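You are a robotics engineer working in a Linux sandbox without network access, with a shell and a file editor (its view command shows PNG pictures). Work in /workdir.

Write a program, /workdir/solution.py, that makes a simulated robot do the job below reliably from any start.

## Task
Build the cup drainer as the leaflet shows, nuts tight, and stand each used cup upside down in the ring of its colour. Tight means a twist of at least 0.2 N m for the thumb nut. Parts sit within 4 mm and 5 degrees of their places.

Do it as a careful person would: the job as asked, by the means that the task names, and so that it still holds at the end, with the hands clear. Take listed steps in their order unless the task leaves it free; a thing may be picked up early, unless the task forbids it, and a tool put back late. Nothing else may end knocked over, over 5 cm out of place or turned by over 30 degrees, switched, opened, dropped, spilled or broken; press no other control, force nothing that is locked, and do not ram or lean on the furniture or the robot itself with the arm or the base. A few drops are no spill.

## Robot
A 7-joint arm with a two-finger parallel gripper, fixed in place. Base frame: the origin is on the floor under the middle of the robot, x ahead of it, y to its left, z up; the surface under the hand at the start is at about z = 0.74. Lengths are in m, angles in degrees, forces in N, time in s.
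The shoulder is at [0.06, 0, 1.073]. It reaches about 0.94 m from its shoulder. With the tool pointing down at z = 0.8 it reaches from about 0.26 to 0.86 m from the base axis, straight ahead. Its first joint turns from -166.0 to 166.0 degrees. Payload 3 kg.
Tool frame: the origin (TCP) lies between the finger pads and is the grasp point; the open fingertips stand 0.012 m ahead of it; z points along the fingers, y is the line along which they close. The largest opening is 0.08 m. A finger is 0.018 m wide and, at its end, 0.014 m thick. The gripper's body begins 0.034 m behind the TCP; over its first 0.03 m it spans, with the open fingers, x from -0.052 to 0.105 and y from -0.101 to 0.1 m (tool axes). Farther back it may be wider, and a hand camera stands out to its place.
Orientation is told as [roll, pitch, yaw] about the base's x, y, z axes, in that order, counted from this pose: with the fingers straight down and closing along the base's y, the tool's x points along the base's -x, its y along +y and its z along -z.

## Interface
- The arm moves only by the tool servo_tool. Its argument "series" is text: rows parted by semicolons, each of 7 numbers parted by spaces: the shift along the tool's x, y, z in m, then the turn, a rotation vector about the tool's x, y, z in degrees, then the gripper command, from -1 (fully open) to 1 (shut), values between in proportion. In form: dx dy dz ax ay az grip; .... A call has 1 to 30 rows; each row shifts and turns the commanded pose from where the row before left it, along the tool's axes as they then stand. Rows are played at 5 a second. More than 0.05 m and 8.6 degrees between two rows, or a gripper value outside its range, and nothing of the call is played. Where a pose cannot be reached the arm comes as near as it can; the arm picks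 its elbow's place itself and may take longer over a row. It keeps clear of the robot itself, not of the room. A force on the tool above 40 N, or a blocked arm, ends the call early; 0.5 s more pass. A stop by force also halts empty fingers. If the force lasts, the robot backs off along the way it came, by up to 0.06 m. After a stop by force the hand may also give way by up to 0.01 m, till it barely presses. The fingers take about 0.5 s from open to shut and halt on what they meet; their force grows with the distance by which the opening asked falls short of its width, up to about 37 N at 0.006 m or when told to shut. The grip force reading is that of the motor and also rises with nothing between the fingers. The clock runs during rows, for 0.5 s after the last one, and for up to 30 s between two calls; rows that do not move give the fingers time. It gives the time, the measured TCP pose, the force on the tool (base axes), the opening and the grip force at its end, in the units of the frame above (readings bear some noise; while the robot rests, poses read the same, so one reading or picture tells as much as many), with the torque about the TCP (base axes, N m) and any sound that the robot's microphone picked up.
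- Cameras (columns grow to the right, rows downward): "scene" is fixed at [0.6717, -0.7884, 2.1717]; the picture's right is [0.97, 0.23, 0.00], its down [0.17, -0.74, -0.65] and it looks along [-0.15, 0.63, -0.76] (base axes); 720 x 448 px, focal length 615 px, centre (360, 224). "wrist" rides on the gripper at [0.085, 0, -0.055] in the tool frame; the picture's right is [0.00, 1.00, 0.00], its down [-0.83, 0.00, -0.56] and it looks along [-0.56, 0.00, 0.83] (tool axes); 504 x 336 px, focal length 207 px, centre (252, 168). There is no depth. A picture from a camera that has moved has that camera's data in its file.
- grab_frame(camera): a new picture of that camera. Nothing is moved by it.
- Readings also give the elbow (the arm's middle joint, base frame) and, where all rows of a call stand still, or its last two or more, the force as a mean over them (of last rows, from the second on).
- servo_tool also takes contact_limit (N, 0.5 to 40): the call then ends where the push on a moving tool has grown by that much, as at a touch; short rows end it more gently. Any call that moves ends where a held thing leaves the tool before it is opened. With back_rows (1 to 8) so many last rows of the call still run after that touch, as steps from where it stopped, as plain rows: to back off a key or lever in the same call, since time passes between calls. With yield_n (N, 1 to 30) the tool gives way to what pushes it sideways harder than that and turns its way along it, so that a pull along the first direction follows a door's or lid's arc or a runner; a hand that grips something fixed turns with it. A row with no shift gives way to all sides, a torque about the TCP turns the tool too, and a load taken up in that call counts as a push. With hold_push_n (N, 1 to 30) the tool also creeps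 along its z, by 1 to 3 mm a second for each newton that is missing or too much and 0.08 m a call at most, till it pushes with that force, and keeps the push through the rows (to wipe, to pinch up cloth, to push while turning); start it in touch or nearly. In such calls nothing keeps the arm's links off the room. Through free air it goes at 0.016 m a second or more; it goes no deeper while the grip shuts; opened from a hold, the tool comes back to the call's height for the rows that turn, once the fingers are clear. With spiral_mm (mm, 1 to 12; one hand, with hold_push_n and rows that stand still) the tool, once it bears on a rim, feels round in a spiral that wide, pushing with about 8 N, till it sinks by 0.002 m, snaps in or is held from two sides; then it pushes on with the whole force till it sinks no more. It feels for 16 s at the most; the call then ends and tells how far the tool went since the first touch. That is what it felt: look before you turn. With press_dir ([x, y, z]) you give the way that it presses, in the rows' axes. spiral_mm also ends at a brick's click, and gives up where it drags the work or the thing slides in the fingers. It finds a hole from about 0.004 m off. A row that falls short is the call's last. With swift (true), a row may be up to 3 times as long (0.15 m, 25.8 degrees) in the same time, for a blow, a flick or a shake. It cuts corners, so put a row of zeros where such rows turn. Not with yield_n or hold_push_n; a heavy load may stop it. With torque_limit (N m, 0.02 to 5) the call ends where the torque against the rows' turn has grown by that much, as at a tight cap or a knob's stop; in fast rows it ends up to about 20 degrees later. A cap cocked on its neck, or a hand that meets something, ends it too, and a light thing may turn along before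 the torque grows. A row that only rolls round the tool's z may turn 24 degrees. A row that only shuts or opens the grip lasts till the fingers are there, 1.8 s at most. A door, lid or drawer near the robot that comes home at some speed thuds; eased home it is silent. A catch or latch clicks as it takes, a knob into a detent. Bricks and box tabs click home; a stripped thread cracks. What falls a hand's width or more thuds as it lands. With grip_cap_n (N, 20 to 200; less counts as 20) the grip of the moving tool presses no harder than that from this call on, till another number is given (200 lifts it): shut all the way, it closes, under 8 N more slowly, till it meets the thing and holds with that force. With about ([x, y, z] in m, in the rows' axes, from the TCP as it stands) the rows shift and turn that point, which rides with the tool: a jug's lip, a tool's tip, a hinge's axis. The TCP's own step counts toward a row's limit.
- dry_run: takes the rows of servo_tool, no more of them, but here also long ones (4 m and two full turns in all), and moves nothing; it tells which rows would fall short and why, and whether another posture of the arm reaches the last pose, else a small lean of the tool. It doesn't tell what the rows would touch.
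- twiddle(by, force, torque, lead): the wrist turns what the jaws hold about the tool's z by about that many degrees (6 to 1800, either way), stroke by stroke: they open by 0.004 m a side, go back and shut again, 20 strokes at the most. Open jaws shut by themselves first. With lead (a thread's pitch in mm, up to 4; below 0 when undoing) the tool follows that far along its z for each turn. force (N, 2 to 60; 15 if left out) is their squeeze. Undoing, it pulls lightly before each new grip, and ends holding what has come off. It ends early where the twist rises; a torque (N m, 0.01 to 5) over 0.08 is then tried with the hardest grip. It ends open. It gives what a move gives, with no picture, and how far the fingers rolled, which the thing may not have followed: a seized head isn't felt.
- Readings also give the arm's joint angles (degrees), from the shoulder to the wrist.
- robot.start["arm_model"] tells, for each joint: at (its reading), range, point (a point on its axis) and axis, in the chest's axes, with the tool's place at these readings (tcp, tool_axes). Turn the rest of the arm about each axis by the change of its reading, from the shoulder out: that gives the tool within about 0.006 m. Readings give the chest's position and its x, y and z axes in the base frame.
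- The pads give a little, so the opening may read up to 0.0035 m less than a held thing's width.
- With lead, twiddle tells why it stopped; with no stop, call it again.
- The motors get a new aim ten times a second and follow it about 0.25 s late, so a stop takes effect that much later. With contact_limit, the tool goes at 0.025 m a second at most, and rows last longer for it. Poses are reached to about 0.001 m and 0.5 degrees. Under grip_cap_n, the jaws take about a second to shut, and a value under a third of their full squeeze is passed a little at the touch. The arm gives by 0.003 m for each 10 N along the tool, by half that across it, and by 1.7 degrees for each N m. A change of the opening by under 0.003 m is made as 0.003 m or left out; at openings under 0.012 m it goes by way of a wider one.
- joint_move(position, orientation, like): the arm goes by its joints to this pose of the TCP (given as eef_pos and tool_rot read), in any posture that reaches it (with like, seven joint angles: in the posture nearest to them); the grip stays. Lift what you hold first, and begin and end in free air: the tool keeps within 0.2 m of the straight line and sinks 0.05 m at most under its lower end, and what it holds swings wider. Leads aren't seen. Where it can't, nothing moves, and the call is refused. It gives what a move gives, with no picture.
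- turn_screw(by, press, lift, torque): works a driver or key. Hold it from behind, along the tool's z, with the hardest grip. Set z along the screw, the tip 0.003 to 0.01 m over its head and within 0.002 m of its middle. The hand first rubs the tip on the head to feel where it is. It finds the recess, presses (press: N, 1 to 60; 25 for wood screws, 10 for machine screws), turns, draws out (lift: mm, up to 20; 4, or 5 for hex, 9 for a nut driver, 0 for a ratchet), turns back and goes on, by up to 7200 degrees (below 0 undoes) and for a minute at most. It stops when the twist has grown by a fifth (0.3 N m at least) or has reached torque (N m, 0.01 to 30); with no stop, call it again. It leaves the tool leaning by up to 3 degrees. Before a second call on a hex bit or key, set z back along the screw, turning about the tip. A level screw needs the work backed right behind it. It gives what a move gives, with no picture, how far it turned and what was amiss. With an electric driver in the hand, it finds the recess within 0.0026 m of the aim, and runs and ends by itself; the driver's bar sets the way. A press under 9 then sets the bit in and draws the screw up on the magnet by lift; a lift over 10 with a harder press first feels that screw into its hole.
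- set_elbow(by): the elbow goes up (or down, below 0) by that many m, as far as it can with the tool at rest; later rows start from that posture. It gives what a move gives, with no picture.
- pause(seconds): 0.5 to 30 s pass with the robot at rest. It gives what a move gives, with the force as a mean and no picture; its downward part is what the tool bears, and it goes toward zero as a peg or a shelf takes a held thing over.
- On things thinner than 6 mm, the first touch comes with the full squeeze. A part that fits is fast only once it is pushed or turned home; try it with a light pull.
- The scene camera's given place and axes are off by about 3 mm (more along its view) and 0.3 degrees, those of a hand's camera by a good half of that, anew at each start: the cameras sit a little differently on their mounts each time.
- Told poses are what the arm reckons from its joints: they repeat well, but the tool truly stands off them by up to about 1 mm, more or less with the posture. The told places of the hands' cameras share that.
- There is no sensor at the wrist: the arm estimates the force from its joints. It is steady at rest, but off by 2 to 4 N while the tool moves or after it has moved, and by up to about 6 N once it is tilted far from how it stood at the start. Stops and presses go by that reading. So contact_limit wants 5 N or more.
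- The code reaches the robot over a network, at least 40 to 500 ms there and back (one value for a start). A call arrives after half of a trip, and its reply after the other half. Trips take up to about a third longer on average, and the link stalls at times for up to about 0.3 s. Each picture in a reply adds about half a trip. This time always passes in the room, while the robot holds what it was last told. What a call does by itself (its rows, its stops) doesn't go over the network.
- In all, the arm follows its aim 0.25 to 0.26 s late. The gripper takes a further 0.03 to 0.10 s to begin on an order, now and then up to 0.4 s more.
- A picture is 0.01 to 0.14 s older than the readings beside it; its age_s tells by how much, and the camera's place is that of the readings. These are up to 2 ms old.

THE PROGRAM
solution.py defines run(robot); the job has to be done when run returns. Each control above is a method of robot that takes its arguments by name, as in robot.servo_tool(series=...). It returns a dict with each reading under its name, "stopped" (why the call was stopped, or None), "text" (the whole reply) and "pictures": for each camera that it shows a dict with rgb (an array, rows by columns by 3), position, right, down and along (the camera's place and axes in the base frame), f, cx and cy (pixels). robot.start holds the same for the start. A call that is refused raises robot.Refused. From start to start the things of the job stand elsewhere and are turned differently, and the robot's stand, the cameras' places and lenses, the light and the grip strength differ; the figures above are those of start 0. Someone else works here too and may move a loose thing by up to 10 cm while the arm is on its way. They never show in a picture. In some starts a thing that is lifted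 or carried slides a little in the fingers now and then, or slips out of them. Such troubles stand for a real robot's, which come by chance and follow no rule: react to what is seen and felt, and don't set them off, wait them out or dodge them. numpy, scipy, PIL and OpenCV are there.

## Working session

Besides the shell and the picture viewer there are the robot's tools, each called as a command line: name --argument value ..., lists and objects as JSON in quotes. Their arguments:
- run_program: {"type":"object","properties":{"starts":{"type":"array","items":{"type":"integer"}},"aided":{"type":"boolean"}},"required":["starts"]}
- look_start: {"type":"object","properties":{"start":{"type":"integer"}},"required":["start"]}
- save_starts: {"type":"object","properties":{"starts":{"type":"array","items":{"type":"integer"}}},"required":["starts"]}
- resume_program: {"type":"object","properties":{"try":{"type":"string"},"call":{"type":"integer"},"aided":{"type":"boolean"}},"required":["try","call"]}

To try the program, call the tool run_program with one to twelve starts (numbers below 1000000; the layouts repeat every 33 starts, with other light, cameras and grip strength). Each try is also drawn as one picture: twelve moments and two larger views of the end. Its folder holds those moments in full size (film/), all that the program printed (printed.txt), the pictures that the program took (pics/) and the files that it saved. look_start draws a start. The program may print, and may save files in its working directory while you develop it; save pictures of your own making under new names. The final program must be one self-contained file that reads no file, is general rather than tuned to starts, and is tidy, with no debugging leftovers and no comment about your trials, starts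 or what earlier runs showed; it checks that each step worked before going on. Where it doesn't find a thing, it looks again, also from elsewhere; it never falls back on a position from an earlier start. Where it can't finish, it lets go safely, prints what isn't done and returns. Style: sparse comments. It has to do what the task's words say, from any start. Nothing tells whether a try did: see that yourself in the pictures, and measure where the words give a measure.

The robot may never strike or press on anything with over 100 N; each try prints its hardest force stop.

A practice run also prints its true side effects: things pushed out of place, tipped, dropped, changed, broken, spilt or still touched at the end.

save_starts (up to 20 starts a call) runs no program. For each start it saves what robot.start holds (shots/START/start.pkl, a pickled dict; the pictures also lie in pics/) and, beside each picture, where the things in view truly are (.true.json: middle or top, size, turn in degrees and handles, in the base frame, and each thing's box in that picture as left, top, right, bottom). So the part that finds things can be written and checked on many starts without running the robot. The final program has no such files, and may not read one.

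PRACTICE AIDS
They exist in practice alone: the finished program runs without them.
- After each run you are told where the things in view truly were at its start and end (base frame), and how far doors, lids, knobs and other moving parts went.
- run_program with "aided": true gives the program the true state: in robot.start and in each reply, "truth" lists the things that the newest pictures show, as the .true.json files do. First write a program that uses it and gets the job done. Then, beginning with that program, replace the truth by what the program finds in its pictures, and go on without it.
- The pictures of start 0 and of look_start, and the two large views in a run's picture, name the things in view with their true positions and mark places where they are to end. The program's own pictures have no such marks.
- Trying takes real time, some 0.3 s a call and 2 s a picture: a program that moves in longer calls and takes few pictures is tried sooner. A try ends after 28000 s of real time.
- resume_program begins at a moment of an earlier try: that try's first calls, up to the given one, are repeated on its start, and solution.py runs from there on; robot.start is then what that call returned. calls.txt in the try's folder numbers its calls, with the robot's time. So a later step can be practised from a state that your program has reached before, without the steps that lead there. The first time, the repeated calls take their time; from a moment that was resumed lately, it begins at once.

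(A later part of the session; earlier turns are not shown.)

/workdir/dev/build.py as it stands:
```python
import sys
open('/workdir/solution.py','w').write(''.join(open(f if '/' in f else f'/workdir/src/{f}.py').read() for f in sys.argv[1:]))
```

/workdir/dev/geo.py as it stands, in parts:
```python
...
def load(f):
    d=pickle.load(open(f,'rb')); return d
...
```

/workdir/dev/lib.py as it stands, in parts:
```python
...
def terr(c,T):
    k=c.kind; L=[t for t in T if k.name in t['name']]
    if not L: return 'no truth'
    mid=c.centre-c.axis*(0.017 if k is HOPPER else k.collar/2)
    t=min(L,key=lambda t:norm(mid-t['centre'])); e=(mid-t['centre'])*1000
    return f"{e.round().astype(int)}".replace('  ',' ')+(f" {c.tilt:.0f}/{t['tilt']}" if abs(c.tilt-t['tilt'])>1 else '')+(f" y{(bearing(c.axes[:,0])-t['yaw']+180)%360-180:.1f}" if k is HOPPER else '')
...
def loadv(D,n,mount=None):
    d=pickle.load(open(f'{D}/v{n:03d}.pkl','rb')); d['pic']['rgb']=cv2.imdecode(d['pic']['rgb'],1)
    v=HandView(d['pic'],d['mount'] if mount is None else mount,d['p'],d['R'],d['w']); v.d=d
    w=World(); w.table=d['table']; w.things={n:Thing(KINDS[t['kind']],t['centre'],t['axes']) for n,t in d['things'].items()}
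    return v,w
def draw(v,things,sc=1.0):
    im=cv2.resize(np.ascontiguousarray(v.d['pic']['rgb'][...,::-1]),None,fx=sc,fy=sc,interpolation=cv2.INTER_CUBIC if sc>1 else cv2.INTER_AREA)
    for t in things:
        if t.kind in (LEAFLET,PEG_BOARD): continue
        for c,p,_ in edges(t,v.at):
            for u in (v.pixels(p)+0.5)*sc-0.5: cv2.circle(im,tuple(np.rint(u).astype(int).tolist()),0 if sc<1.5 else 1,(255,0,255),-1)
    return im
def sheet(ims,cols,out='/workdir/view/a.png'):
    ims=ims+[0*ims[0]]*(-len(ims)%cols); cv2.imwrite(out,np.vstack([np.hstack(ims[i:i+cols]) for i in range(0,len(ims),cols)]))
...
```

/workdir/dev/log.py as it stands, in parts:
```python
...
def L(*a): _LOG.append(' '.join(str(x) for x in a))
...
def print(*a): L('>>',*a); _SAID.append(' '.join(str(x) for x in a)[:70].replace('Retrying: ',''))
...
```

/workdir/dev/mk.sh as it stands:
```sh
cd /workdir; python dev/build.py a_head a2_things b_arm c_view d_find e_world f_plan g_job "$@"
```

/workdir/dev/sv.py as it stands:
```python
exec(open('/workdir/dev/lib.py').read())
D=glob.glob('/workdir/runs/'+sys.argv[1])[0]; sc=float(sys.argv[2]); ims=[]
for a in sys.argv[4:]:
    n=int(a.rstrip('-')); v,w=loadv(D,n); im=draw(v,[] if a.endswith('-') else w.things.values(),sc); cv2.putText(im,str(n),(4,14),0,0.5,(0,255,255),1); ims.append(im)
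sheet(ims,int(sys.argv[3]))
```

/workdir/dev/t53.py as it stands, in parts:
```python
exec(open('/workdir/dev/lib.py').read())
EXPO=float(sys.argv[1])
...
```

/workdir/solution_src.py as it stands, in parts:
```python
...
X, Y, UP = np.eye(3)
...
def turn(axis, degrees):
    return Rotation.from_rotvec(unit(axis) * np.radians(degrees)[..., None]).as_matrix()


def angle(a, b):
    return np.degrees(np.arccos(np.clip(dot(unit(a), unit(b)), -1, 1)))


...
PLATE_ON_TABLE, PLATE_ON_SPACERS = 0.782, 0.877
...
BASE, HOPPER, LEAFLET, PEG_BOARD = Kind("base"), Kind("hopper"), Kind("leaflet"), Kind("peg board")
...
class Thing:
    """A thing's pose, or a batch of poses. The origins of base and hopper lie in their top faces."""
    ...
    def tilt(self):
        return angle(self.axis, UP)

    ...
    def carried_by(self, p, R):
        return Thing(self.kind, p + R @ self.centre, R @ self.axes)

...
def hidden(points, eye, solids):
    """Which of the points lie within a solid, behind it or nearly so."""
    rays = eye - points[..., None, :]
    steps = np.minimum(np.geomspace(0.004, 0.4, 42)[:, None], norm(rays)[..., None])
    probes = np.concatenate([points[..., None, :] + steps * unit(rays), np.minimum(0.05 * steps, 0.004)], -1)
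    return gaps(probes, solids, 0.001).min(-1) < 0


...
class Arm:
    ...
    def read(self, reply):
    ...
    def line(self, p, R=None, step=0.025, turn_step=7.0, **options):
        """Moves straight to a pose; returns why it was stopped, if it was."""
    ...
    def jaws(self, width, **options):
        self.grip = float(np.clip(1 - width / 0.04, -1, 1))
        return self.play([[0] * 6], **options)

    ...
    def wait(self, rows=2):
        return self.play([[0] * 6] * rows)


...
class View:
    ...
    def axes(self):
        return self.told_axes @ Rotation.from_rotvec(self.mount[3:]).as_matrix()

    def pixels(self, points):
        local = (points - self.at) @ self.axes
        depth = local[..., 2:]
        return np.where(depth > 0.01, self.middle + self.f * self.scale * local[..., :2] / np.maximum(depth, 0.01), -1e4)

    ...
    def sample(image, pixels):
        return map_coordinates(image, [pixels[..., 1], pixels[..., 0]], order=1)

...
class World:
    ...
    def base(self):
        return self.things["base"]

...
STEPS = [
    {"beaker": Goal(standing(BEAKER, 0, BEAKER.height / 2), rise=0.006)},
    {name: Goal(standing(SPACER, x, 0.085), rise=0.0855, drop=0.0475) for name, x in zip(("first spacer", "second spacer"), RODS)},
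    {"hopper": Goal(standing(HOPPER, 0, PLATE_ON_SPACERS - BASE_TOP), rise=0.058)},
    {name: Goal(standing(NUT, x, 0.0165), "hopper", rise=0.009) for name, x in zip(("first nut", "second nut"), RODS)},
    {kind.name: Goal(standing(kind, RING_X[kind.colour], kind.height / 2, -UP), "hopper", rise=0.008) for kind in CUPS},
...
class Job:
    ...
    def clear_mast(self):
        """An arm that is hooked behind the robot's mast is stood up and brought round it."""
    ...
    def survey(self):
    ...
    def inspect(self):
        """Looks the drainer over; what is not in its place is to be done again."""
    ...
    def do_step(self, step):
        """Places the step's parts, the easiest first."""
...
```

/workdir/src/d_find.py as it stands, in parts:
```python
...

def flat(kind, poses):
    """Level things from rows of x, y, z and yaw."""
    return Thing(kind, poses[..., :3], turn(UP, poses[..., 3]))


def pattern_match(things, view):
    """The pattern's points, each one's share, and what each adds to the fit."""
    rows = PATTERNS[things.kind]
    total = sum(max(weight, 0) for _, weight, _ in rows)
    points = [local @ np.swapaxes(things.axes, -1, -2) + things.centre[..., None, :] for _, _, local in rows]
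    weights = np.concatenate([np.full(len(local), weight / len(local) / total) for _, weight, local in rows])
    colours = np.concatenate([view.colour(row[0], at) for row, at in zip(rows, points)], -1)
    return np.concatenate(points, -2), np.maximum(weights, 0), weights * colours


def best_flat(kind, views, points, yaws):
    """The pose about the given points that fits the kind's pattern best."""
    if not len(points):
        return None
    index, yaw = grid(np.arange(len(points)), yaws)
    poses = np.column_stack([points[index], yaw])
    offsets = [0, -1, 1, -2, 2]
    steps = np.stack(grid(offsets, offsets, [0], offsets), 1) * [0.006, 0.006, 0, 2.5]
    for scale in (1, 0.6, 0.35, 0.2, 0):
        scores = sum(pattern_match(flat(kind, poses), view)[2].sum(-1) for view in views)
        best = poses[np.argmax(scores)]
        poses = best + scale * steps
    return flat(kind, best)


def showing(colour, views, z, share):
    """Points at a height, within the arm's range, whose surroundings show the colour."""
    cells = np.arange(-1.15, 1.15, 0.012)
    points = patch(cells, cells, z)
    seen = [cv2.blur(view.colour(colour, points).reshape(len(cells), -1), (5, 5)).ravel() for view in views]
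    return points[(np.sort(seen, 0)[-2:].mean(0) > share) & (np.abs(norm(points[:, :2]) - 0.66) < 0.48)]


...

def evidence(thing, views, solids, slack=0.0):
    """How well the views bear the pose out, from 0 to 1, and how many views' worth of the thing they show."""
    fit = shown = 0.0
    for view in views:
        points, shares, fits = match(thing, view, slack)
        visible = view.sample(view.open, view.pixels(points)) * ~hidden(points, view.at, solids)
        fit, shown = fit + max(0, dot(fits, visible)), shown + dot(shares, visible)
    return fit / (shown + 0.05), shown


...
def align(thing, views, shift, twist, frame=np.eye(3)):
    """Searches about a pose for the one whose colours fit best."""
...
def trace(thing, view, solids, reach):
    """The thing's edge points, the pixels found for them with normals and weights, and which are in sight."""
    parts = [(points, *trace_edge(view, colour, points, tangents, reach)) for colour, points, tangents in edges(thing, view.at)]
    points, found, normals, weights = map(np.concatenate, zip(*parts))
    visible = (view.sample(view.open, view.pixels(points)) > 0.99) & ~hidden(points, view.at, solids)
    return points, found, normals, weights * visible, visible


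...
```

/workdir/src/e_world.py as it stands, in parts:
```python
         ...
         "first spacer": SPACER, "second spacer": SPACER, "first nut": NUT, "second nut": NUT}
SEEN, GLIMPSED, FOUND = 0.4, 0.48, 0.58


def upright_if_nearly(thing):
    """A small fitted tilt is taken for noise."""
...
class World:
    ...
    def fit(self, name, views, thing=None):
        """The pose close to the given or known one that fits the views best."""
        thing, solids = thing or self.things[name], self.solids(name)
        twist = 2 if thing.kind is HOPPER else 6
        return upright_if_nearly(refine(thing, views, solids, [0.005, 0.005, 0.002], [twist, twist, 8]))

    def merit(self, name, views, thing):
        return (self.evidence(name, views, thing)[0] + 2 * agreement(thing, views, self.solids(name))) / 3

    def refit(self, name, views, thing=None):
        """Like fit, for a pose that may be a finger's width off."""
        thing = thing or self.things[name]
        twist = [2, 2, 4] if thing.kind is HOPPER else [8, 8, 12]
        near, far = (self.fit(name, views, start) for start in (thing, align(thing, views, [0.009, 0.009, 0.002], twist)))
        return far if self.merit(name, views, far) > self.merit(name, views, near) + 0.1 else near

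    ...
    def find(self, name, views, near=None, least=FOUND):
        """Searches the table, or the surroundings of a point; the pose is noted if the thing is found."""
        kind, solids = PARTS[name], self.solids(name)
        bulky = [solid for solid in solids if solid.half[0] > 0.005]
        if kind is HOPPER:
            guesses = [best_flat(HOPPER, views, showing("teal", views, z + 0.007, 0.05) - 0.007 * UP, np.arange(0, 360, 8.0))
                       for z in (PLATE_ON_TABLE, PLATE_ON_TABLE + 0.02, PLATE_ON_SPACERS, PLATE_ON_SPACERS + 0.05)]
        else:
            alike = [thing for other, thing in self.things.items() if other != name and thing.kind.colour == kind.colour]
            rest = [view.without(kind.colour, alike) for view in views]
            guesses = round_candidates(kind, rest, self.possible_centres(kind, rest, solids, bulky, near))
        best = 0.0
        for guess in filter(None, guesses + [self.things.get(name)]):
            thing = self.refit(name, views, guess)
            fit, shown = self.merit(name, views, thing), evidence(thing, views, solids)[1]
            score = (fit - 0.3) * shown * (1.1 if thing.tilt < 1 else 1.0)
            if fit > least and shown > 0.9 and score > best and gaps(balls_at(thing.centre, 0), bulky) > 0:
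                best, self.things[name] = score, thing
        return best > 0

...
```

run_program --starts '[59,71,72,84,85,88,90,97]' --aided true

```text
start 59: the program ran to its end; ended at 1367 s after 687 calls; force stops 0; side effects: none; picture: runs/052_start59/film.png
truly, at the start (base frame, m): catch beaker middle [0.664, 0.096, 0.775], turned -54.0 degrees; drain hopper middle [0.493, 0.227, 0.765], turned -42.0 degrees; spacer tube middle [0.636, 0.438, 0.777], turned -34.0 degrees; spacer tube middle [0.909, 0.265, 0.773], turned 134.0 degrees; used orange cup middle [0.468, 0.519, 0.78], turned 117.0 degrees; used teal cup middle [0.629, 0.696, 0.78], turned 78.0 degrees; used green cup middle [0.332, 0.408, 0.78], turned 177.0 degrees; thumb nut middle [0.778, 0.317, 0.747], turned -128.0 degrees; thumb nut middle [0.757, 0.133, 0.757], turned -22.0 degrees
truly, at the end (base frame, m): catch beaker middle [0.622, 0.326, 0.795], turned 62.0 degrees; drain hopper middle [0.526, 0.231, 0.773], turned -37.0 degrees; spacer tube middle [0.522, 0.426, 0.797], turned -40.0 degrees; spacer tube middle [0.723, 0.225, 0.797], turned 26.0 degrees; used orange cup middle [0.468, 0.519, 0.78], turned 117.0 degrees; used teal cup middle [0.629, 0.696, 0.78], turned 78.0 degrees; used green cup middle [0.332, 0.408, 0.78], turned 177.0 degrees; thumb nut middle [0.762, 0.044, 0.749], turned 137.0 degrees; thumb nut middle [0.756, 0.133, 0.757], turned -22.0 degrees; drainer leaflet middle [0.86, 0.467, 0.873], turned -46.0 degrees; peg board middle [0.806, 0.191, 0.753], turned -45.0 degrees
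truly, parts that move: red mailer left inner wall turns from 90 (shut) to 0 (open) degrees: 0 at the start, -0.1 to 0 on the way, -0.1 at the end; red mailer left wall top turns from 90 (shut) to 0 (open) degrees: 0 at the start, -0.1 to 0 on the way, -0.1 at the end; red mailer left outer wall turns from 90 (shut) to 0 (open) degrees: -0 at the start, -0 to 0.1 on the way, 0.1 at the end; red mailer left back ear turns from 90 (shut) to 0 (open) degrees: 0 at the start, 0 to 0 on the way, -0 at the end; red mailer left front ear turns from 90 (shut) to 0 (open) degrees: -0 at the start, -0 to -0 on the way, -0 at the end; red mailer front wall turns from 90 (shut) to 0 (open) degrees: 0 at the start, 0 to 0 on the way, 0 at the end; red mailer left lid wing turns from 90 (shut) to 0 (open) degrees: 0 at the start, 0 to 0 on the way, 0 at the end; red mailer back wall turns from 90 (shut) to 0 (open) degrees: -0 at the start, -0 to -0 on the way, -0 at the end
the second spacer lies differently x1 | not where it was: second nut x1 | the held thing left the tool; the commanded pose is now the  x1 | the hopper was not found x12 | Not done: hopper, first nut, second nut, orange cup, teal cup, green c x1

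start 71: the program ran to its end; ended at 1199 s after 549 calls; force stops 0; side effects: none; picture: runs/052_start71/film.png
truly, at the start (base frame, m): catch beaker middle [0.82, 0.439, 0.775], turned 179.0 degrees; drain hopper middle [0.421, 0.468, 0.765], turned 138.0 degrees; spacer tube middle [0.49, 0.639, 0.777], turned 139.0 degrees; spacer tube middle [0.606, 0.586, 0.777], turned 103.0 degrees; used orange cup middle [0.306, 0.68, 0.78], turned 72.0 degrees; used teal cup middle [0.38, 0.762, 0.78], turned 75.0 degrees; used green cup middle [0.195, 0.597, 0.78], turned 37.0 degrees; thumb nut middle [0.256, 0.505, 0.747], turned -110.0 degrees; thumb nut middle [0.602, 0.353, 0.757], turned -90.0 degrees; red mailer left front ear middle [0.658, 0.134, 0.741], turned to -0.0 degrees (shut 90.0, open 0.0); red mailer front wall middle [0.735, 0.056, 0.741], turned to 0.0 degrees (shut 90.0, open 0.0); red mailer left inner wall middle [0.666, 0.246, 0.741], turned to 0.0 degrees (shut 90.0, open 0.0); red mailer left wall top middle [0.689, 0.223, 0.741], turned to 0.0 degrees (shut 90.0, open 0.0); red mailer left outer wall middle [0.712, 0.2, 0.741], turned to -0.0 degrees (shut 90.0, open 0.0); red mailer middle [0.795, 0.117, 0.741], turned -45.0 degrees
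truly, at the end (base frame, m): catch beaker middle [0.48, 0.538, 0.795], turned -57.0 degrees; drain hopper middle [0.481, 0.536, 0.86], turned -45.0 degrees; spacer tube middle [0.38, 0.638, 0.797], turned -125.0 degrees; spacer tube middle [0.581, 0.437, 0.797], turned 89.0 degrees; used orange cup middle [0.424, 0.594, 0.917], turned -2.0 degrees; used teal cup middle [0.48, 0.536, 0.917], turned 81.0 degrees; used green cup middle [0.539, 0.478, 0.917], turned 13.0 degrees; thumb nut middle [0.581, 0.437, 0.884], turned -95.0 degrees; thumb nut middle [0.38, 0.638, 0.884], turned -54.0 degrees; peg board middle [0.66, 0.408, 0.753], turned -48.0 degrees; drainer leaflet middle [0.706, 0.755, 0.873], turned -49.0 degrees
truly, parts that move: red mailer left front ear turns from 90 (shut) to 0 (open) degrees: -0 at the start, -0 to -0 on the way, 0 at the end; red mailer front wall turns from 90 (shut) to 0 (open) degrees: 0 at the start, 0 to 0 on the way, 0 at the end; red mailer left inner wall turns from 90 (shut) to 0 (open) degrees: 0 at the start, 0 to 0.1 on the way, 0 at the end; red mailer left wall top turns from 90 (shut) to 0 (open) degrees: 0 at the start, -0.1 to 0 on the way, -0.1 at the end; red mailer left outer wall turns from 90 (shut) to 0 (open) degrees: -0 at the start, -0 to -0 on the way, 0 at the end; red mailer left back ear turns from 90 (shut) to 0 (open) degrees: 0 at the start, 0 to 0 on the way, -0 at the end; red mailer left lid wing turns from 90 (shut) to 0 (open) degrees: 0 at the start, 0 to 0 on the way, -0 at the end; red mailer back wall turns from 90 (shut) to 0 (open) degrees: -0 at the start, -0 to -0 on the way, -0 at the end
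The drainer is built and the cups stand in their rings. x1

start 72: the program ran to its end; ended at 1209 s after 653 calls; force stops 0; side effects: none; picture: runs/052_start72/film.png
truly, at the start (base frame, m): catch beaker middle [0.741, 0.429, 0.775], turned 73.0 degrees; drain hopper middle [0.378, 0.412, 0.765], turned -50.0 degrees; spacer tube middle [0.425, 0.695, 0.777], turned -11.0 degrees; spacer tube middle [0.504, 0.602, 0.777], turned -137.0 degrees; used orange cup middle [0.248, 0.713, 0.78], turned 125.0 degrees; used teal cup middle [0.314, 0.817, 0.78], turned -126.0 degrees; used green cup middle [0.168, 0.631, 0.78], turned 24.0 degrees; thumb nut middle [0.776, 0.517, 0.747], turned -21.0 degrees; thumb nut middle [0.318, 0.597, 0.747], turned 126.0 degrees
truly, at the end (base frame, m): drain hopper middle [0.446, 0.573, 0.86], turned -45.0 degrees; spacer tube middle [0.345, 0.673, 0.797], turned -121.0 degrees; used orange cup middle [0.388, 0.631, 0.917], turned 6.0 degrees; used teal cup middle [0.445, 0.573, 0.917], turned -33.0 degrees; used green cup middle [0.503, 0.515, 0.917], turned -72.0 degrees; thumb nut middle [0.345, 0.673, 0.884], turned 86.0 degrees; thumb nut middle [0.546, 0.472, 0.884], turned 166.0 degrees; peg board middle [0.629, 0.438, 0.753], turned -45.0 degrees; drainer leaflet middle [0.647, 0.817, 0.873], turned -51.0 degrees
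truly, parts that move: red mailer left inner wall turns from 90 (shut) to 0 (open) degrees: 0 at the start, 0 to 0.1 on the way, 0.1 at the end; red mailer left wall top turns from 90 (shut) to 0 (open) degrees: 0 at the start, -0.1 to 0.1 on the way, 0.1 at the end; red mailer left outer wall turns from 90 (shut) to 0 (open) degrees: -0 at the start, -0.1 to -0 on the way, -0 at the end; red mailer left back ear turns from 90 (shut) to 0 (open) degrees: 0 at the start, 0 to 0 on the way, -0 at the end; red mailer left front ear turns from 90 (shut) to 0 (open) degrees: -0 at the start, -0 to -0 on the way, 0 at the end; red mailer left lid wing turns from 90 (shut) to 0 (open) degrees: 0 at the start, 0 to 0 on the way, 0 at the end; red mailer back wall turns from 90 (shut) to 0 (open) degrees: -0 at the start, -0.1 to -0 on the way, 0 at the end; red mailer lid turns from 90 (shut) to 0 (open) degrees: -0 at the start, -0 to -0 on the way, -0 at the end
The drainer is built and the cups stand in their rings. x1

start 84: the program ran to its end; ended at 1222 s after 631 calls; force stops 0; side effects: none; picture: runs/052_start84/film.png
truly, at the start (base frame, m): catch beaker middle [0.258, -0.489, 0.775], turned -172.0 degrees; drain hopper middle [0.497, -0.285, 0.765], turned -138.0 degrees; spacer tube middle [0.581, -0.53, 0.777], turned -52.0 degrees; spacer tube middle [0.456, -0.651, 0.777], turned 95.0 degrees; used orange cup middle [0.815, -0.258, 0.78], turned -54.0 degrees; used teal cup middle [0.695, -0.473, 0.78], turned 6.0 degrees; used green cup middle [0.672, -0.145, 0.78], turned -45.0 degrees; thumb nut middle [0.395, -0.601, 0.747], turned -120.0 degrees; thumb nut middle [0.324, -0.41, 0.747], turned 141.0 degrees
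truly, at the end (base frame, m): catch beaker middle [0.608, -0.41, 0.795], turned 153.0 degrees; drain hopper middle [0.608, -0.41, 0.86], turned -135.0 degrees; spacer tube middle [0.709, -0.31, 0.797], turned -97.0 degrees; spacer tube middle [0.508, -0.51, 0.797], turned 53.0 degrees; used orange cup middle [0.666, -0.352, 0.917], turned 13.0 degrees; used teal cup middle [0.608, -0.409, 0.917], turned 112.0 degrees; used green cup middle [0.55, -0.468, 0.917], turned 4.0 degrees; thumb nut middle [0.708, -0.31, 0.884], turned 29.0 degrees; thumb nut middle [0.508, -0.511, 0.884], turned 148.0 degrees; peg board middle [0.474, -0.594, 0.753], turned -135.0 degrees; drainer leaflet middle [0.85, -0.59, 0.873], turned -129.0 degrees
truly, parts that move: red mailer left inner wall turns from 90 (shut) to 0 (open) degrees: 0 at the start, 0 to 0.1 on the way, 0.1 at the end; red mailer left wall top turns from 90 (shut) to 0 (open) degrees: 0 at the start, 0 to 0 on the way, -0 at the end; red mailer left outer wall turns from 90 (shut) to 0 (open) degrees: -0 at the start, -0 to -0 on the way, 0 at the end; red mailer left back ear turns from 90 (shut) to 0 (open) degrees: 0 at the start, 0 to 0.1 on the way, -0 at the end; red mailer left front ear turns from 90 (shut) to 0 (open) degrees: -0 at the start, -0 to -0 on the way, 0 at the end; red mailer left lid wing turns from 90 (shut) to 0 (open) degrees: 0 at the start, 0 to 0 on the way, 0 at the end; red mailer front wall turns from 90 (shut) to 0 (open) degrees: 0 at the start, 0 to 0 on the way, 0 at the end; red mailer lid turns from 90 (shut) to 0 (open) degrees: -0 at the start, -0 to -0 on the way, 0 at the end
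stopped in row 2: the held thing left the tool; the commande x1 | the second spacer is not in the fingers x1 | The drainer is built and the cups stand in their rings. x1

start 85: the program ran to its end; ended at 1095 s after 606 calls; force stops 0; side effects: none; picture: runs/052_start85/film.png
truly, at the start (base frame, m): catch beaker middle [0.825, 0.426, 0.775], turned 141.0 degrees; drain hopper middle [0.385, 0.425, 0.765], turned 135.0 degrees; spacer tube middle [0.513, 0.231, 0.777], turned -59.0 degrees; spacer tube middle [0.581, 0.31, 0.777], turned 19.0 degrees; used orange cup middle [0.322, 0.697, 0.78], turned -133.0 degrees; used teal cup middle [0.455, 0.722, 0.78], turned -55.0 degrees; used green cup middle [0.189, 0.558, 0.78], turned 146.0 degrees; thumb nut middle [0.619, 0.555, 0.747], turned 172.0 degrees; thumb nut middle [0.65, 0.499, 0.747], turned -15.0 degrees; red mailer left front ear middle [0.658, 0.134, 0.741], turned to -0.0 degrees (shut 90.0, open 0.0); red mailer left inner wall middle [0.666, 0.246, 0.741], turned to 0.0 degrees (shut 90.0, open 0.0); red mailer left wall top middle [0.689, 0.223, 0.741], turned to 0.0 degrees (shut 90.0, open 0.0); red mailer left outer wall middle [0.712, 0.2, 0.741], turned to -0.0 degrees (shut 90.0, open 0.0); red mailer front wall middle [0.735, 0.056, 0.741], turned to 0.0 degrees (shut 90.0, open 0.0)
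truly, at the end (base frame, m): catch beaker middle [0.481, 0.537, 0.795], turned -94.0 degrees; drain hopper middle [0.48, 0.538, 0.86], turned -45.0 degrees; spacer tube middle [0.581, 0.437, 0.797], turned -85.0 degrees; spacer tube middle [0.38, 0.638, 0.797], turned 16.0 degrees; used orange cup middle [0.423, 0.596, 0.917], turned -73.0 degrees; used teal cup middle [0.48, 0.538, 0.917], turned -153.0 degrees; used green cup middle [0.538, 0.48, 0.917], turned -172.0 degrees; thumb nut middle [0.581, 0.437, 0.884], turned 61.0 degrees; thumb nut middle [0.38, 0.638, 0.884], turned -83.0 degrees; peg board middle [0.665, 0.403, 0.753], turned -45.0 degrees; drainer leaflet middle [0.732, 0.725, 0.873], turned -33.0 degrees
truly, parts that move: red mailer left front ear turns from 90 (shut) to 0 (open) degrees: -0 at the start, -0 to -0 on the way, 0 at the end; red mailer left inner wall turns from 90 (shut) to 0 (open) degrees: 0 at the start, 0 to 0 on the way, 0 at the end; red mailer left wall top turns from 90 (shut) to 0 (open) degrees: 0 at the start, 0 to 0 on the way, -0 at the end; red mailer left outer wall turns from 90 (shut) to 0 (open) degrees: -0 at the start, -0 to -0 on the way, 0 at the end; red mailer front wall turns from 90 (shut) to 0 (open) degrees: 0 at the start, 0 to 0 on the way, 0 at the end; red mailer left back ear turns from 90 (shut) to 0 (open) degrees: 0 at the start, 0 to 0 on the way, -0 at the end; red mailer left lid wing turns from 90 (shut) to 0 (open) degrees: 0 at the start, 0 to 0 on the way, 0 at the end; red mailer back wall turns from 90 (shut) to 0 (open) degrees: -0 at the start, -0 to -0 on the way, 0 at the end
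the fingers met something on the way to the teal cup x1 | The drainer is built and the cups stand in their rings. x1

start 88: the program ran to its end; ended at 1529 s after 800 calls; force stops 0; side effects: none; picture: runs/052_start88/film.png
truly, at the start (base frame, m): catch beaker middle [0.566, -0.237, 0.775], turned -107.0 degrees; drain hopper middle [0.556, 0.022, 0.765], turned -91.0 degrees; spacer tube middle [0.678, -0.312, 0.752], turned 3.0 degrees; spacer tube middle [0.861, 0.043, 0.777], turned 138.0 degrees; used orange cup middle [0.77, 0.193, 0.78], turned 45.0 degrees; used teal cup middle [0.828, -0.132, 0.78], turned 44.0 degrees; used green cup middle [0.61, 0.264, 0.78], turned -62.0 degrees; thumb nut middle [0.875, -0.217, 0.747], turned -153.0 degrees; thumb nut middle [0.794, 0.071, 0.747], turned -176.0 degrees
truly, at the end (base frame, m): catch beaker middle [0.72, -0.01, 0.795], turned -137.0 degrees; drain hopper middle [0.72, -0.01, 0.86], turned -90.0 degrees; spacer tube middle [0.72, -0.152, 0.797], turned -136.0 degrees; spacer tube middle [0.719, 0.132, 0.797], turned 157.0 degrees; used orange cup middle [0.72, 0.072, 0.917], turned 12.0 degrees; used teal cup middle [0.719, -0.009, 0.917], turned -23.0 degrees; used green cup middle [0.719, -0.091, 0.917], turned -55.0 degrees; thumb nut middle [0.72, -0.152, 0.884], turned -104.0 degrees; thumb nut middle [0.72, 0.132, 0.884], turned -2.0 degrees; peg board middle [0.725, -0.236, 0.753], turned -89.0 degrees; drainer leaflet middle [1.013, 0.063, 0.873], turned -88.0 degrees
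truly, parts that move: red mailer left inner wall turns from 90 (shut) to 0 (open) degrees: -0 at the start, -0 to 0.1 on the way, 0 at the end; red mailer left wall top turns from 90 (shut) to 0 (open) degrees: -0 at the start, -0.2 to -0 on the way, -0.1 at the end; red mailer left outer wall turns from 90 (shut) to 0 (open) degrees: 0 at the start, 0 to 0.1 on the way, 0 at the end; red mailer left back ear turns from 90 (shut) to 0 (open) degrees: 0 at the start, 0 to 0 on the way, 0 at the end; red mailer left front ear turns from 90 (shut) to 0 (open) degrees: -0 at the start, -0 to -0 on the way, -0 at the end; red mailer left lid wing turns from 90 (shut) to 0 (open) degrees: -0 at the start, -0 to -0 on the way, 0 at the end; red mailer front wall turns from 90 (shut) to 0 (open) degrees: -0 at the start, -0 to -0 on the way, -0 at the end; red mailer lid turns from 90 (shut) to 0 (open) degrees: -0 at the start, -0 to -0 on the way, 0 at the end
the held thing left the tool; the commanded pose is now the  x1 | the first nut is not in the fingers x1 | not where it was: teal cup x1 | The drainer is built and the cups stand in their rings. x1

start 90: the program ran to its end; ended at 1213 s after 616 calls; force stops 0; side effects: none; picture: runs/052_start90/film.png
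truly, at the start (base frame, m): catch beaker middle [0.538, -0.202, 0.775], turned -167.0 degrees; drain hopper middle [0.575, 0.027, 0.765], turned -89.0 degrees; spacer tube middle [0.839, -0.141, 0.777], turned -120.0 degrees; spacer tube middle [0.814, -0.014, 0.777], turned 176.0 degrees; used orange cup middle [0.705, 0.28, 0.78], turned -97.0 degrees; used teal cup middle [0.821, 0.236, 0.78], turned 136.0 degrees; used green cup middle [0.576, 0.266, 0.78], turned -78.0 degrees; thumb nut middle [0.849, 0.056, 0.747], turned 70.0 degrees; thumb nut middle [0.772, -0.242, 0.747], turned -147.0 degrees
truly, at the end (base frame, m): catch beaker middle [0.72, 0.041, 0.795], turned -137.0 degrees; drain hopper middle [0.72, 0.04, 0.86], turned -90.0 degrees; spacer tube middle [0.72, 0.182, 0.797], turned -91.0 degrees; spacer tube middle [0.72, -0.102, 0.797], turned -163.0 degrees; used orange cup middle [0.721, 0.122, 0.917], turned 35.0 degrees; used teal cup middle [0.72, 0.041, 0.917], turned -42.0 degrees; used green cup middle [0.721, -0.041, 0.917], turned -146.0 degrees; thumb nut middle [0.72, 0.182, 0.884], turned 153.0 degrees; thumb nut middle [0.72, -0.102, 0.884], turned 171.0 degrees; drainer leaflet middle [1.005, 0.008, 0.873], turned -91.0 degrees; peg board middle [0.755, -0.185, 0.753], turned -90.0 degrees
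truly, parts that move: red mailer left inner wall turns from 90 (shut) to 0 (open) degrees: 0 at the start, 0 to 0.1 on the way, 0 at the end; red mailer left wall top turns from 90 (shut) to 0 (open) degrees: 0 at the start, -0.1 to 0 on the way, -0 at the end; red mailer left outer wall turns from 90 (shut) to 0 (open) degrees: -0 at the start, -0 to -0 on the way, -0 at the end; red mailer left back ear turns from 90 (shut) to 0 (open) degrees: 0 at the start, 0 to 0 on the way, 0 at the end; red mailer left front ear turns from 90 (shut) to 0 (open) degrees: -0 at the start, -0 to -0 on the way, 0 at the end; red mailer back wall turns from 90 (shut) to 0 (open) degrees: -0 at the start, -0.1 to -0 on the way, -0.1 at the end; red mailer left lid wing turns from 90 (shut) to 0 (open) degrees: 0 at the start, 0 to 0 on the way, -0 at the end; red mailer front wall turns from 90 (shut) to 0 (open) degrees: 0 at the start, 0 to 0 on the way, 0 at the end
not where it was: green cup x1 | The drainer is built and the cups stand in their rings. x1

start 97: the program ran to its end; ended at 1211 s after 589 calls; force stops 0; side effects: none; picture: runs/052_start97/film.png
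truly, at the start (base frame, m): catch beaker middle [0.879, -0.306, 0.775], turned -49.0 degrees; drain hopper middle [0.591, 0.048, 0.765], turned -92.0 degrees; spacer tube middle [0.678, -0.17, 0.787], turned -117.0 degrees; spacer tube middle [0.804, -0.139, 0.777], turned -1.0 degrees; used orange cup middle [0.692, 0.278, 0.78], turned 64.0 degrees; used teal cup middle [0.821, 0.267, 0.78], turned -12.0 degrees; used green cup middle [0.554, 0.274, 0.78], turned -109.0 degrees; thumb nut middle [0.808, 0.038, 0.747], turned 121.0 degrees; thumb nut middle [0.527, -0.173, 0.747], turned -136.0 degrees
truly, at the end (base frame, m): catch beaker middle [0.72, 0.04, 0.795], turned 81.0 degrees; drain hopper middle [0.72, 0.041, 0.86], turned -90.0 degrees; spacer tube middle [0.72, 0.182, 0.797], turned -127.0 degrees; spacer tube middle [0.72, -0.102, 0.797], turned 9.0 degrees; used orange cup middle [0.721, 0.123, 0.917], turned -30.0 degrees; used teal cup middle [0.72, 0.039, 0.917], turned 101.0 degrees; used green cup middle [0.719, -0.041, 0.917], turned -13.0 degrees; thumb nut middle [0.72, 0.182, 0.884], turned 86.0 degrees; thumb nut middle [0.72, -0.102, 0.884], turned -134.0 degrees; drainer leaflet middle [1.002, 0.007, 0.873], turned -95.0 degrees; peg board middle [0.755, -0.185, 0.753], turned -90.0 degrees
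truly, parts that move: red mailer left inner wall turns from 90 (shut) to 0 (open) degrees: 0 at the start, 0 to 0 on the way, 0 at the end; red mailer left wall top turns from 90 (shut) to 0 (open) degrees: 0 at the start, 0 to 0 on the way, -0 at the end; red mailer left outer wall turns from 90 (shut) to 0 (open) degrees: -0 at the start, -0 to -0 on the way, 0 at the end; red mailer left back ear turns from 90 (shut) to 0 (open) degrees: 0 at the start, 0 to 0 on the way, 0 at the end; red mailer left front ear turns from 90 (shut) to 0 (open) degrees: -0 at the start, -0 to -0 on the way, -0 at the end; red mailer left lid wing turns from 90 (shut) to 0 (open) degrees: 0 at the start, 0 to 0 on the way, 0 at the end; red mailer back wall turns from 90 (shut) to 0 (open) degrees: -0 at the start, -0 to -0 on the way, -0 at the end; red mailer lid turns from 90 (shut) to 0 (open) degrees: -0 at the start, -0 to -0 on the way, -0 at the end
The drainer is built and the cups stand in their rings. x1
```

```bash
cd /workdir; awk '/FETCH hopper/{f=1} f' runs/052_start59/log.txt | cut -c1-170 | head -24; python - <<'E'
import pickle,glob
for f in sorted(glob.glob('/workdir/runs/052_start59/v*.pkl'))[40:62]:
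    d=pickle.load(open(f,'rb')); print(f[-7:-4],d['by'],[(t['centre'],t['tilt'],t['yaw']) for t in d['truth'] if 'hopper' in t['name']])
E
```

```text
[c244 v51 t475 cpu139] FETCH hopper 
[c244 v51 t475 cpu139] take [ 0. 41.  1.] lean-0.0 side0.0 yaw48 tilt0 roll-0 cost0.3 q [ 23  25   0 135   0  20 -24]
  watch v52 0.93/1.0 a0.89 (-0.2 0.4 0.4) y-0.5 
  watch v53 0.81/0.5 a0.78 (-0.2 0.5 0.5) y-0.5 
  hold v54 0.82/0.6 a0.66 [ 0.2 41.   1.4] lean0.0 side0.0 w 0.0195 44.1 (-0.1 -0.3 -0.0) y-0.5
[c258 v54 t499 cpu141] put base [0.    0.    0.117] tilt0
  STOP joint_move the held thing left the tool; the commanded pose is now the measured one
>> Retrying: the held thing left the tool; the commanded pose is now the measured one
[c263 v55 t506 cpu141] SEARCH hopper
 find hopper False  
 find hopper False  
 find hopper False  
>> Retrying: the hopper was not found
[c305 v66 t574 cpu163] SEARCH hopper
 find hopper False  
 find hopper False  
>> Retrying: the hopper was not found
[c339 v74 t645 cpu178] SEARCH hopper
 find hopper False  
 find hopper False  
>> Retrying: the hopper was not found
[c369 v82 t707 cpu194] inspect
 inspected bea 0.85/1.6 a0.79(0.3 -0.2 -0.1); fir 0.43/1.8 a0.82(-0.4 1.1 0.6); sec 0.33/1.8 a0.85(0.5 -0.0 0.6) 0/180;
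[c378 v84 t737 cpu197] SEARCH hopper
041 new [([0.493, 0.227, 0.765], 0, -42.0)]
042 new [([0.493, 0.227, 0.765], 0, -42.0)]
043 new [([0.493, 0.227, 0.765], 0, -42.0)]
044 new [([0.493, 0.227, 0.765], 0, -42.0)]
045 new [([0.493, 0.227, 0.765], 0, -42.0)]
046 new [([0.493, 0.227, 0.765], 0, -42.0)]
047 new [([0.493, 0.227, 0.765], 0, -42.0)]
048 new [([0.493, 0.227, 0.765], 0, -42.0)]
049 new [([0.493, 0.227, 0.765], 0, -42.0)]
050 new [([0.493, 0.227, 0.765], 0, -42.0)]
051 new [([0.493, 0.227, 0.765], 0, -42.0)]
052 new [([0.493, 0.227, 0.765], 0, -42.0)]
053 new [([0.493, 0.227, 0.765], 0, -42.0)]
054 new [([0.493, 0.227, 0.795], 0, -42.0)]
055 new [([0.526, 0.231, 0.773], 66, -37.0)]
056 new [([0.526, 0.231, 0.773], 66, -37.0)]
057 new [([0.526, 0.231, 0.773], 66, -37.0)]
058 new [([0.526, 0.231, 0.773], 66, -37.0)]
059 new [([0.526, 0.231, 0.773], 66, -37.0)]
060 new [([0.526, 0.231, 0.773], 66, -37.0)]
061 new [([0.526, 0.231, 0.773], 66, -37.0)]
062 new [([0.526, 0.231, 0.773], 66, -37.0)]
```

```bash
cd /workdir; python dev/sv.py 052_start59 1.0 3 52 53 55- 56- 57- 58-
```

```text
(no output)
```

View /workdir/view/a.png

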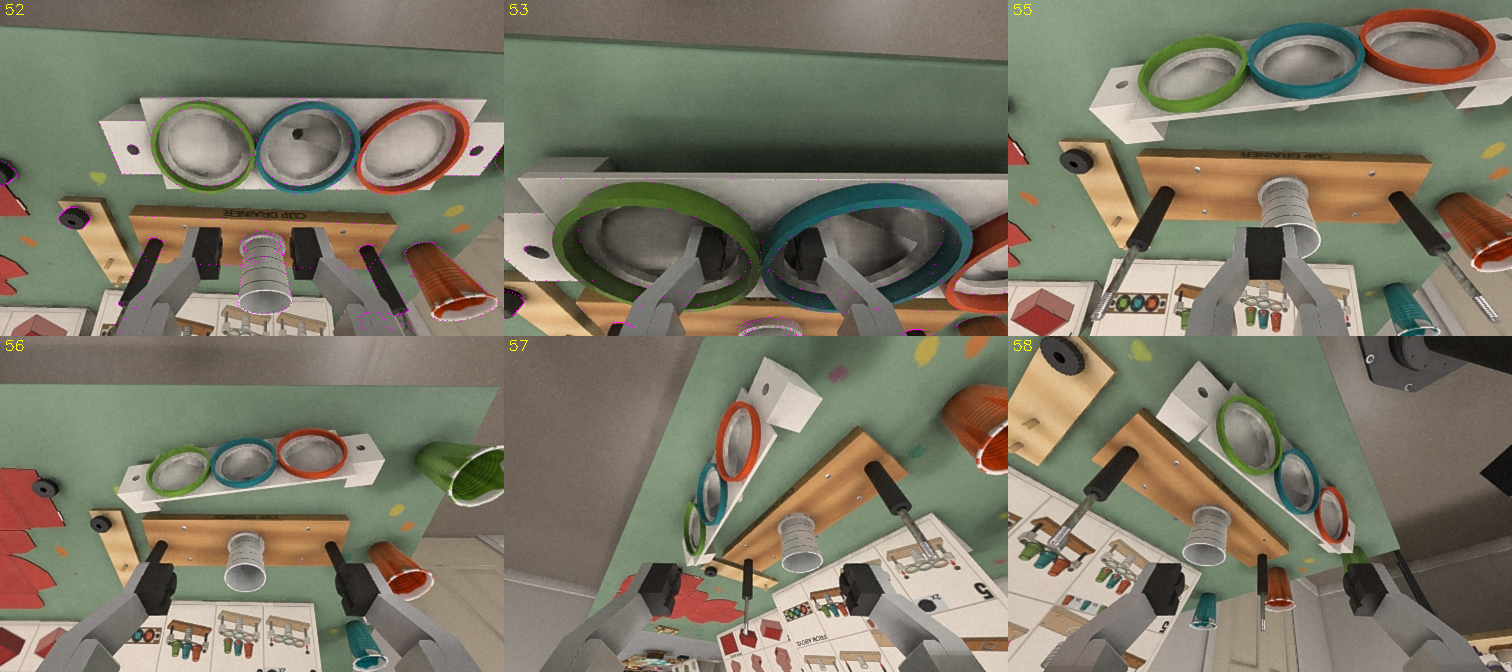

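```bash
cd /workdir; python - <<'E'
def sub(f,a,b):
    s=open(f).read(); assert s.count(a)==1,(f,a,s.count(a)); open(f,'w').write(s.replace(a,b))
f='src/d_find.py'
sub(f,'''def flat(kind, poses):
    """Level things from rows of x, y, z and yaw."""
    return Thing(kind, poses[..., :3], turn(UP, poses[..., 3]))
''','''def flat(kind, poses, roll):
    """Things from rows of x, y, z and yaw, whose x is level."""
    return Thing(kind, poses[..., :3], turn(UP, poses[..., 3]) @ turn(X, roll))
''')
sub(f,"def best_flat(kind, views, points, yaws):","def best_flat(kind, views, points, yaws, roll=0):")
sub(f,"pattern_match(flat(kind, poses), view)","pattern_match(flat(kind, poses, roll), view)")
sub(f,"    return flat(kind, best)","    return flat(kind, best, roll)")
sub(f,'''    return np.concatenate(points, -2), np.maximum(weights, 0), weights * colours
''','''    return np.concatenate(points, -2), np.maximum(weights, 0), weights * colours * faces(things, view)[..., None]
''')
sub(f,'''def pattern_match(things, view):''','''def faces(things, view):
    """Of the hopper, only the top side is known."""
    return (things.kind is not HOPPER) | (angle(view.at - things.centre, things.axis) < 82)


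def pattern_match(things, view):''')
sub(f,'''def evidence(thing, views''','''def in_sight(thing, points, view, solids):
    return (view.sample(view.open, view.pixels(points)) > 0.99) & ~hidden(points, view.at, solids) & faces(thing, view)


def evidence(thing, views''')
sub(f,"visible = view.sample(view.open, view.pixels(points)) * ~hidden(points, view.at, solids)","visible = in_sight(thing, points, view, solids)")
sub(f,"visible = (view.sample(view.open, view.pixels(points)) > 0.99) & ~hidden(points, view.at, solids)\n    return points","visible = in_sight(thing, points, view, solids)\n    return points")
f='src/e_world.py'
sub(f,'''        twist = [2, 2, 4] if thing.kind is HOPPER else [8, 8, 12]
        near, far = (self.fit(name, views, start) for start in (thing, align(thing, views, [0.009, 0.009, 0.002], twist)))
''','''        freedom = (0.008, [10, 4, 4], thing.axes) if thing.kind is HOPPER else ([0.009, 0.009, 0.002], [8, 8, 12])
        near, far = (self.fit(name, views, start) for start in (thing, align(thing, views, *freedom)))
''')
sub(f,'''            guesses = [best_flat(HOPPER, views, showing("teal", views, z + 0.007, 0.05) - 0.007 * UP, np.arange(0, 360, 8.0))
                       for z in (PLATE_ON_TABLE, PLATE_ON_TABLE + 0.02, PLATE_ON_SPACERS, PLATE_ON_SPACERS + 0.05)]
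''','''            guesses = [best_flat(HOPPER, views, showing("teal", views, z + 0.007, 0.05) - 0.007 * UP, np.arange(0, 360, 8.0), roll)
                       for z, rolls in HOPPER_STANCES for roll in rolls]
''')
sub(f,'''SEEN, GLIMPSED, FOUND = 0.4, 0.48, 0.58
''','''SEEN, GLIMPSED, FOUND = 0.4, 0.48, 0.58
HOPPER_STANCES = [(PLATE_ON_TABLE, (0, -68, 68)), (PLATE_ON_TABLE + 0.02, (0, -35, 35)), (PLATE_ON_TABLE + 0.055, (0, -50, 50)),
                  (PLATE_ON_SPACERS, (0,)), (PLATE_ON_SPACERS + 0.05, (0,))]
''')
E
cat > dev/t55.py <<'E'
exec(open('/workdir/dev/lib.py').read())
D='/workdir/runs/'+sys.argv[1]
for ns in sys.argv[2:]:
    a,b=map(int,ns.split('-')); V=[loadv(D,n)[0] for n in range(a,b+1)]; w=loadv(D,a)[1]; w.things.pop('hopper',0); t0=time.time()
    ok=w.find('hopper',V,least=0.2); t=w.things.get('hopper')
    print(ok,ok and (terr(t,sum([v.d['truth'] for v in V],[])),t.tilt.round(),w.merit('hopper',V,t),w.evidence('hopper',V)),time.time()-t0)
    if ok: sheet([draw(v,[t]) for v in V[:3]],3)
E
python dev/t55.py 052_start59 59-66 1-5 56-58
```

```text
True ('[1 1 0] y0.2', np.float64(66.0), np.float64(0.7694886373677833), (np.float64(0.8117988895858014), np.float64(3.1087962962962963))) 19.578193187713623
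True ('[-2 2 0] y-0.5', np.float64(0.0), np.float64(0.7087431384253904), (np.float64(0.7304493148190566), np.float64(3.956018518518519))) 10.20414113998413
True ('[0 1 0] y0.1', np.float64(66.0), np.float64(0.8342689745312802), (np.float64(0.8943060474638768), np.float64(3.0))) 8.161083459854126
```

```bash
cd /workdir; cat > dev/x21.py <<'E'


_take=Job.take; _DROP=[0]
def _drop_test(job,name,hold,access,lift):
    _take(job,name,hold,access,lift)
    if name!='hopper' or _DROP[0]>=len(_WHERE): return
    (x,y,z),roll,yaw=_WHERE[_DROP[0]]; _DROP[0]+=1; w=job.world; arm=job.arm
    place=Thing(HOPPER,np.array([x,y,z]),turn(UP,yaw)@turn(X,roll)).carried_by(w.base.centre,w.base.axes)
    R=place.axes@job.hold.axes.T; p=place.centre-R@job.hold.centre
    arm.line(arm.aim*[1,1,0]+0.98*UP); arm.line(p*[1,1,0]+0.98*UP,R); arm.line(p,R)
    arm.jaws(0.05); arm.wait(5); arm.line(arm.aim-0.03*R[:,2]); arm.jaws(0)
    L('DROPPED',_DROP[0]); job.misses=0
Job.take=_drop_test
def _build(job):
    job.clear_mast(); job.survey(); w=job.world
    for step in STEPS[:2]: job.do_step(step)
    for k in range(4):
        if job.do_step(STEPS[2]): break
    job.inspect(); print('placed',list(job.placed))
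Job.build=_build
_run2=run
def run(robot):
    global _WHERE
    r=np.random.default_rng(int(abs(robot.start['pictures']['scene']['rgb'][100:110,100:110].astype(int).sum())))
    _WHERE=[((r.uniform(-0.03,0.03),r.uniform(-0.12,0.0),0.19),r.uniform(-25,25),r.uniform(-8,8))]
    L('WHERE',_WHERE)
    _run2(robot)
E
sh dev/mk.sh dev/log.py dev/x21.py
```

```text
(no output)
```

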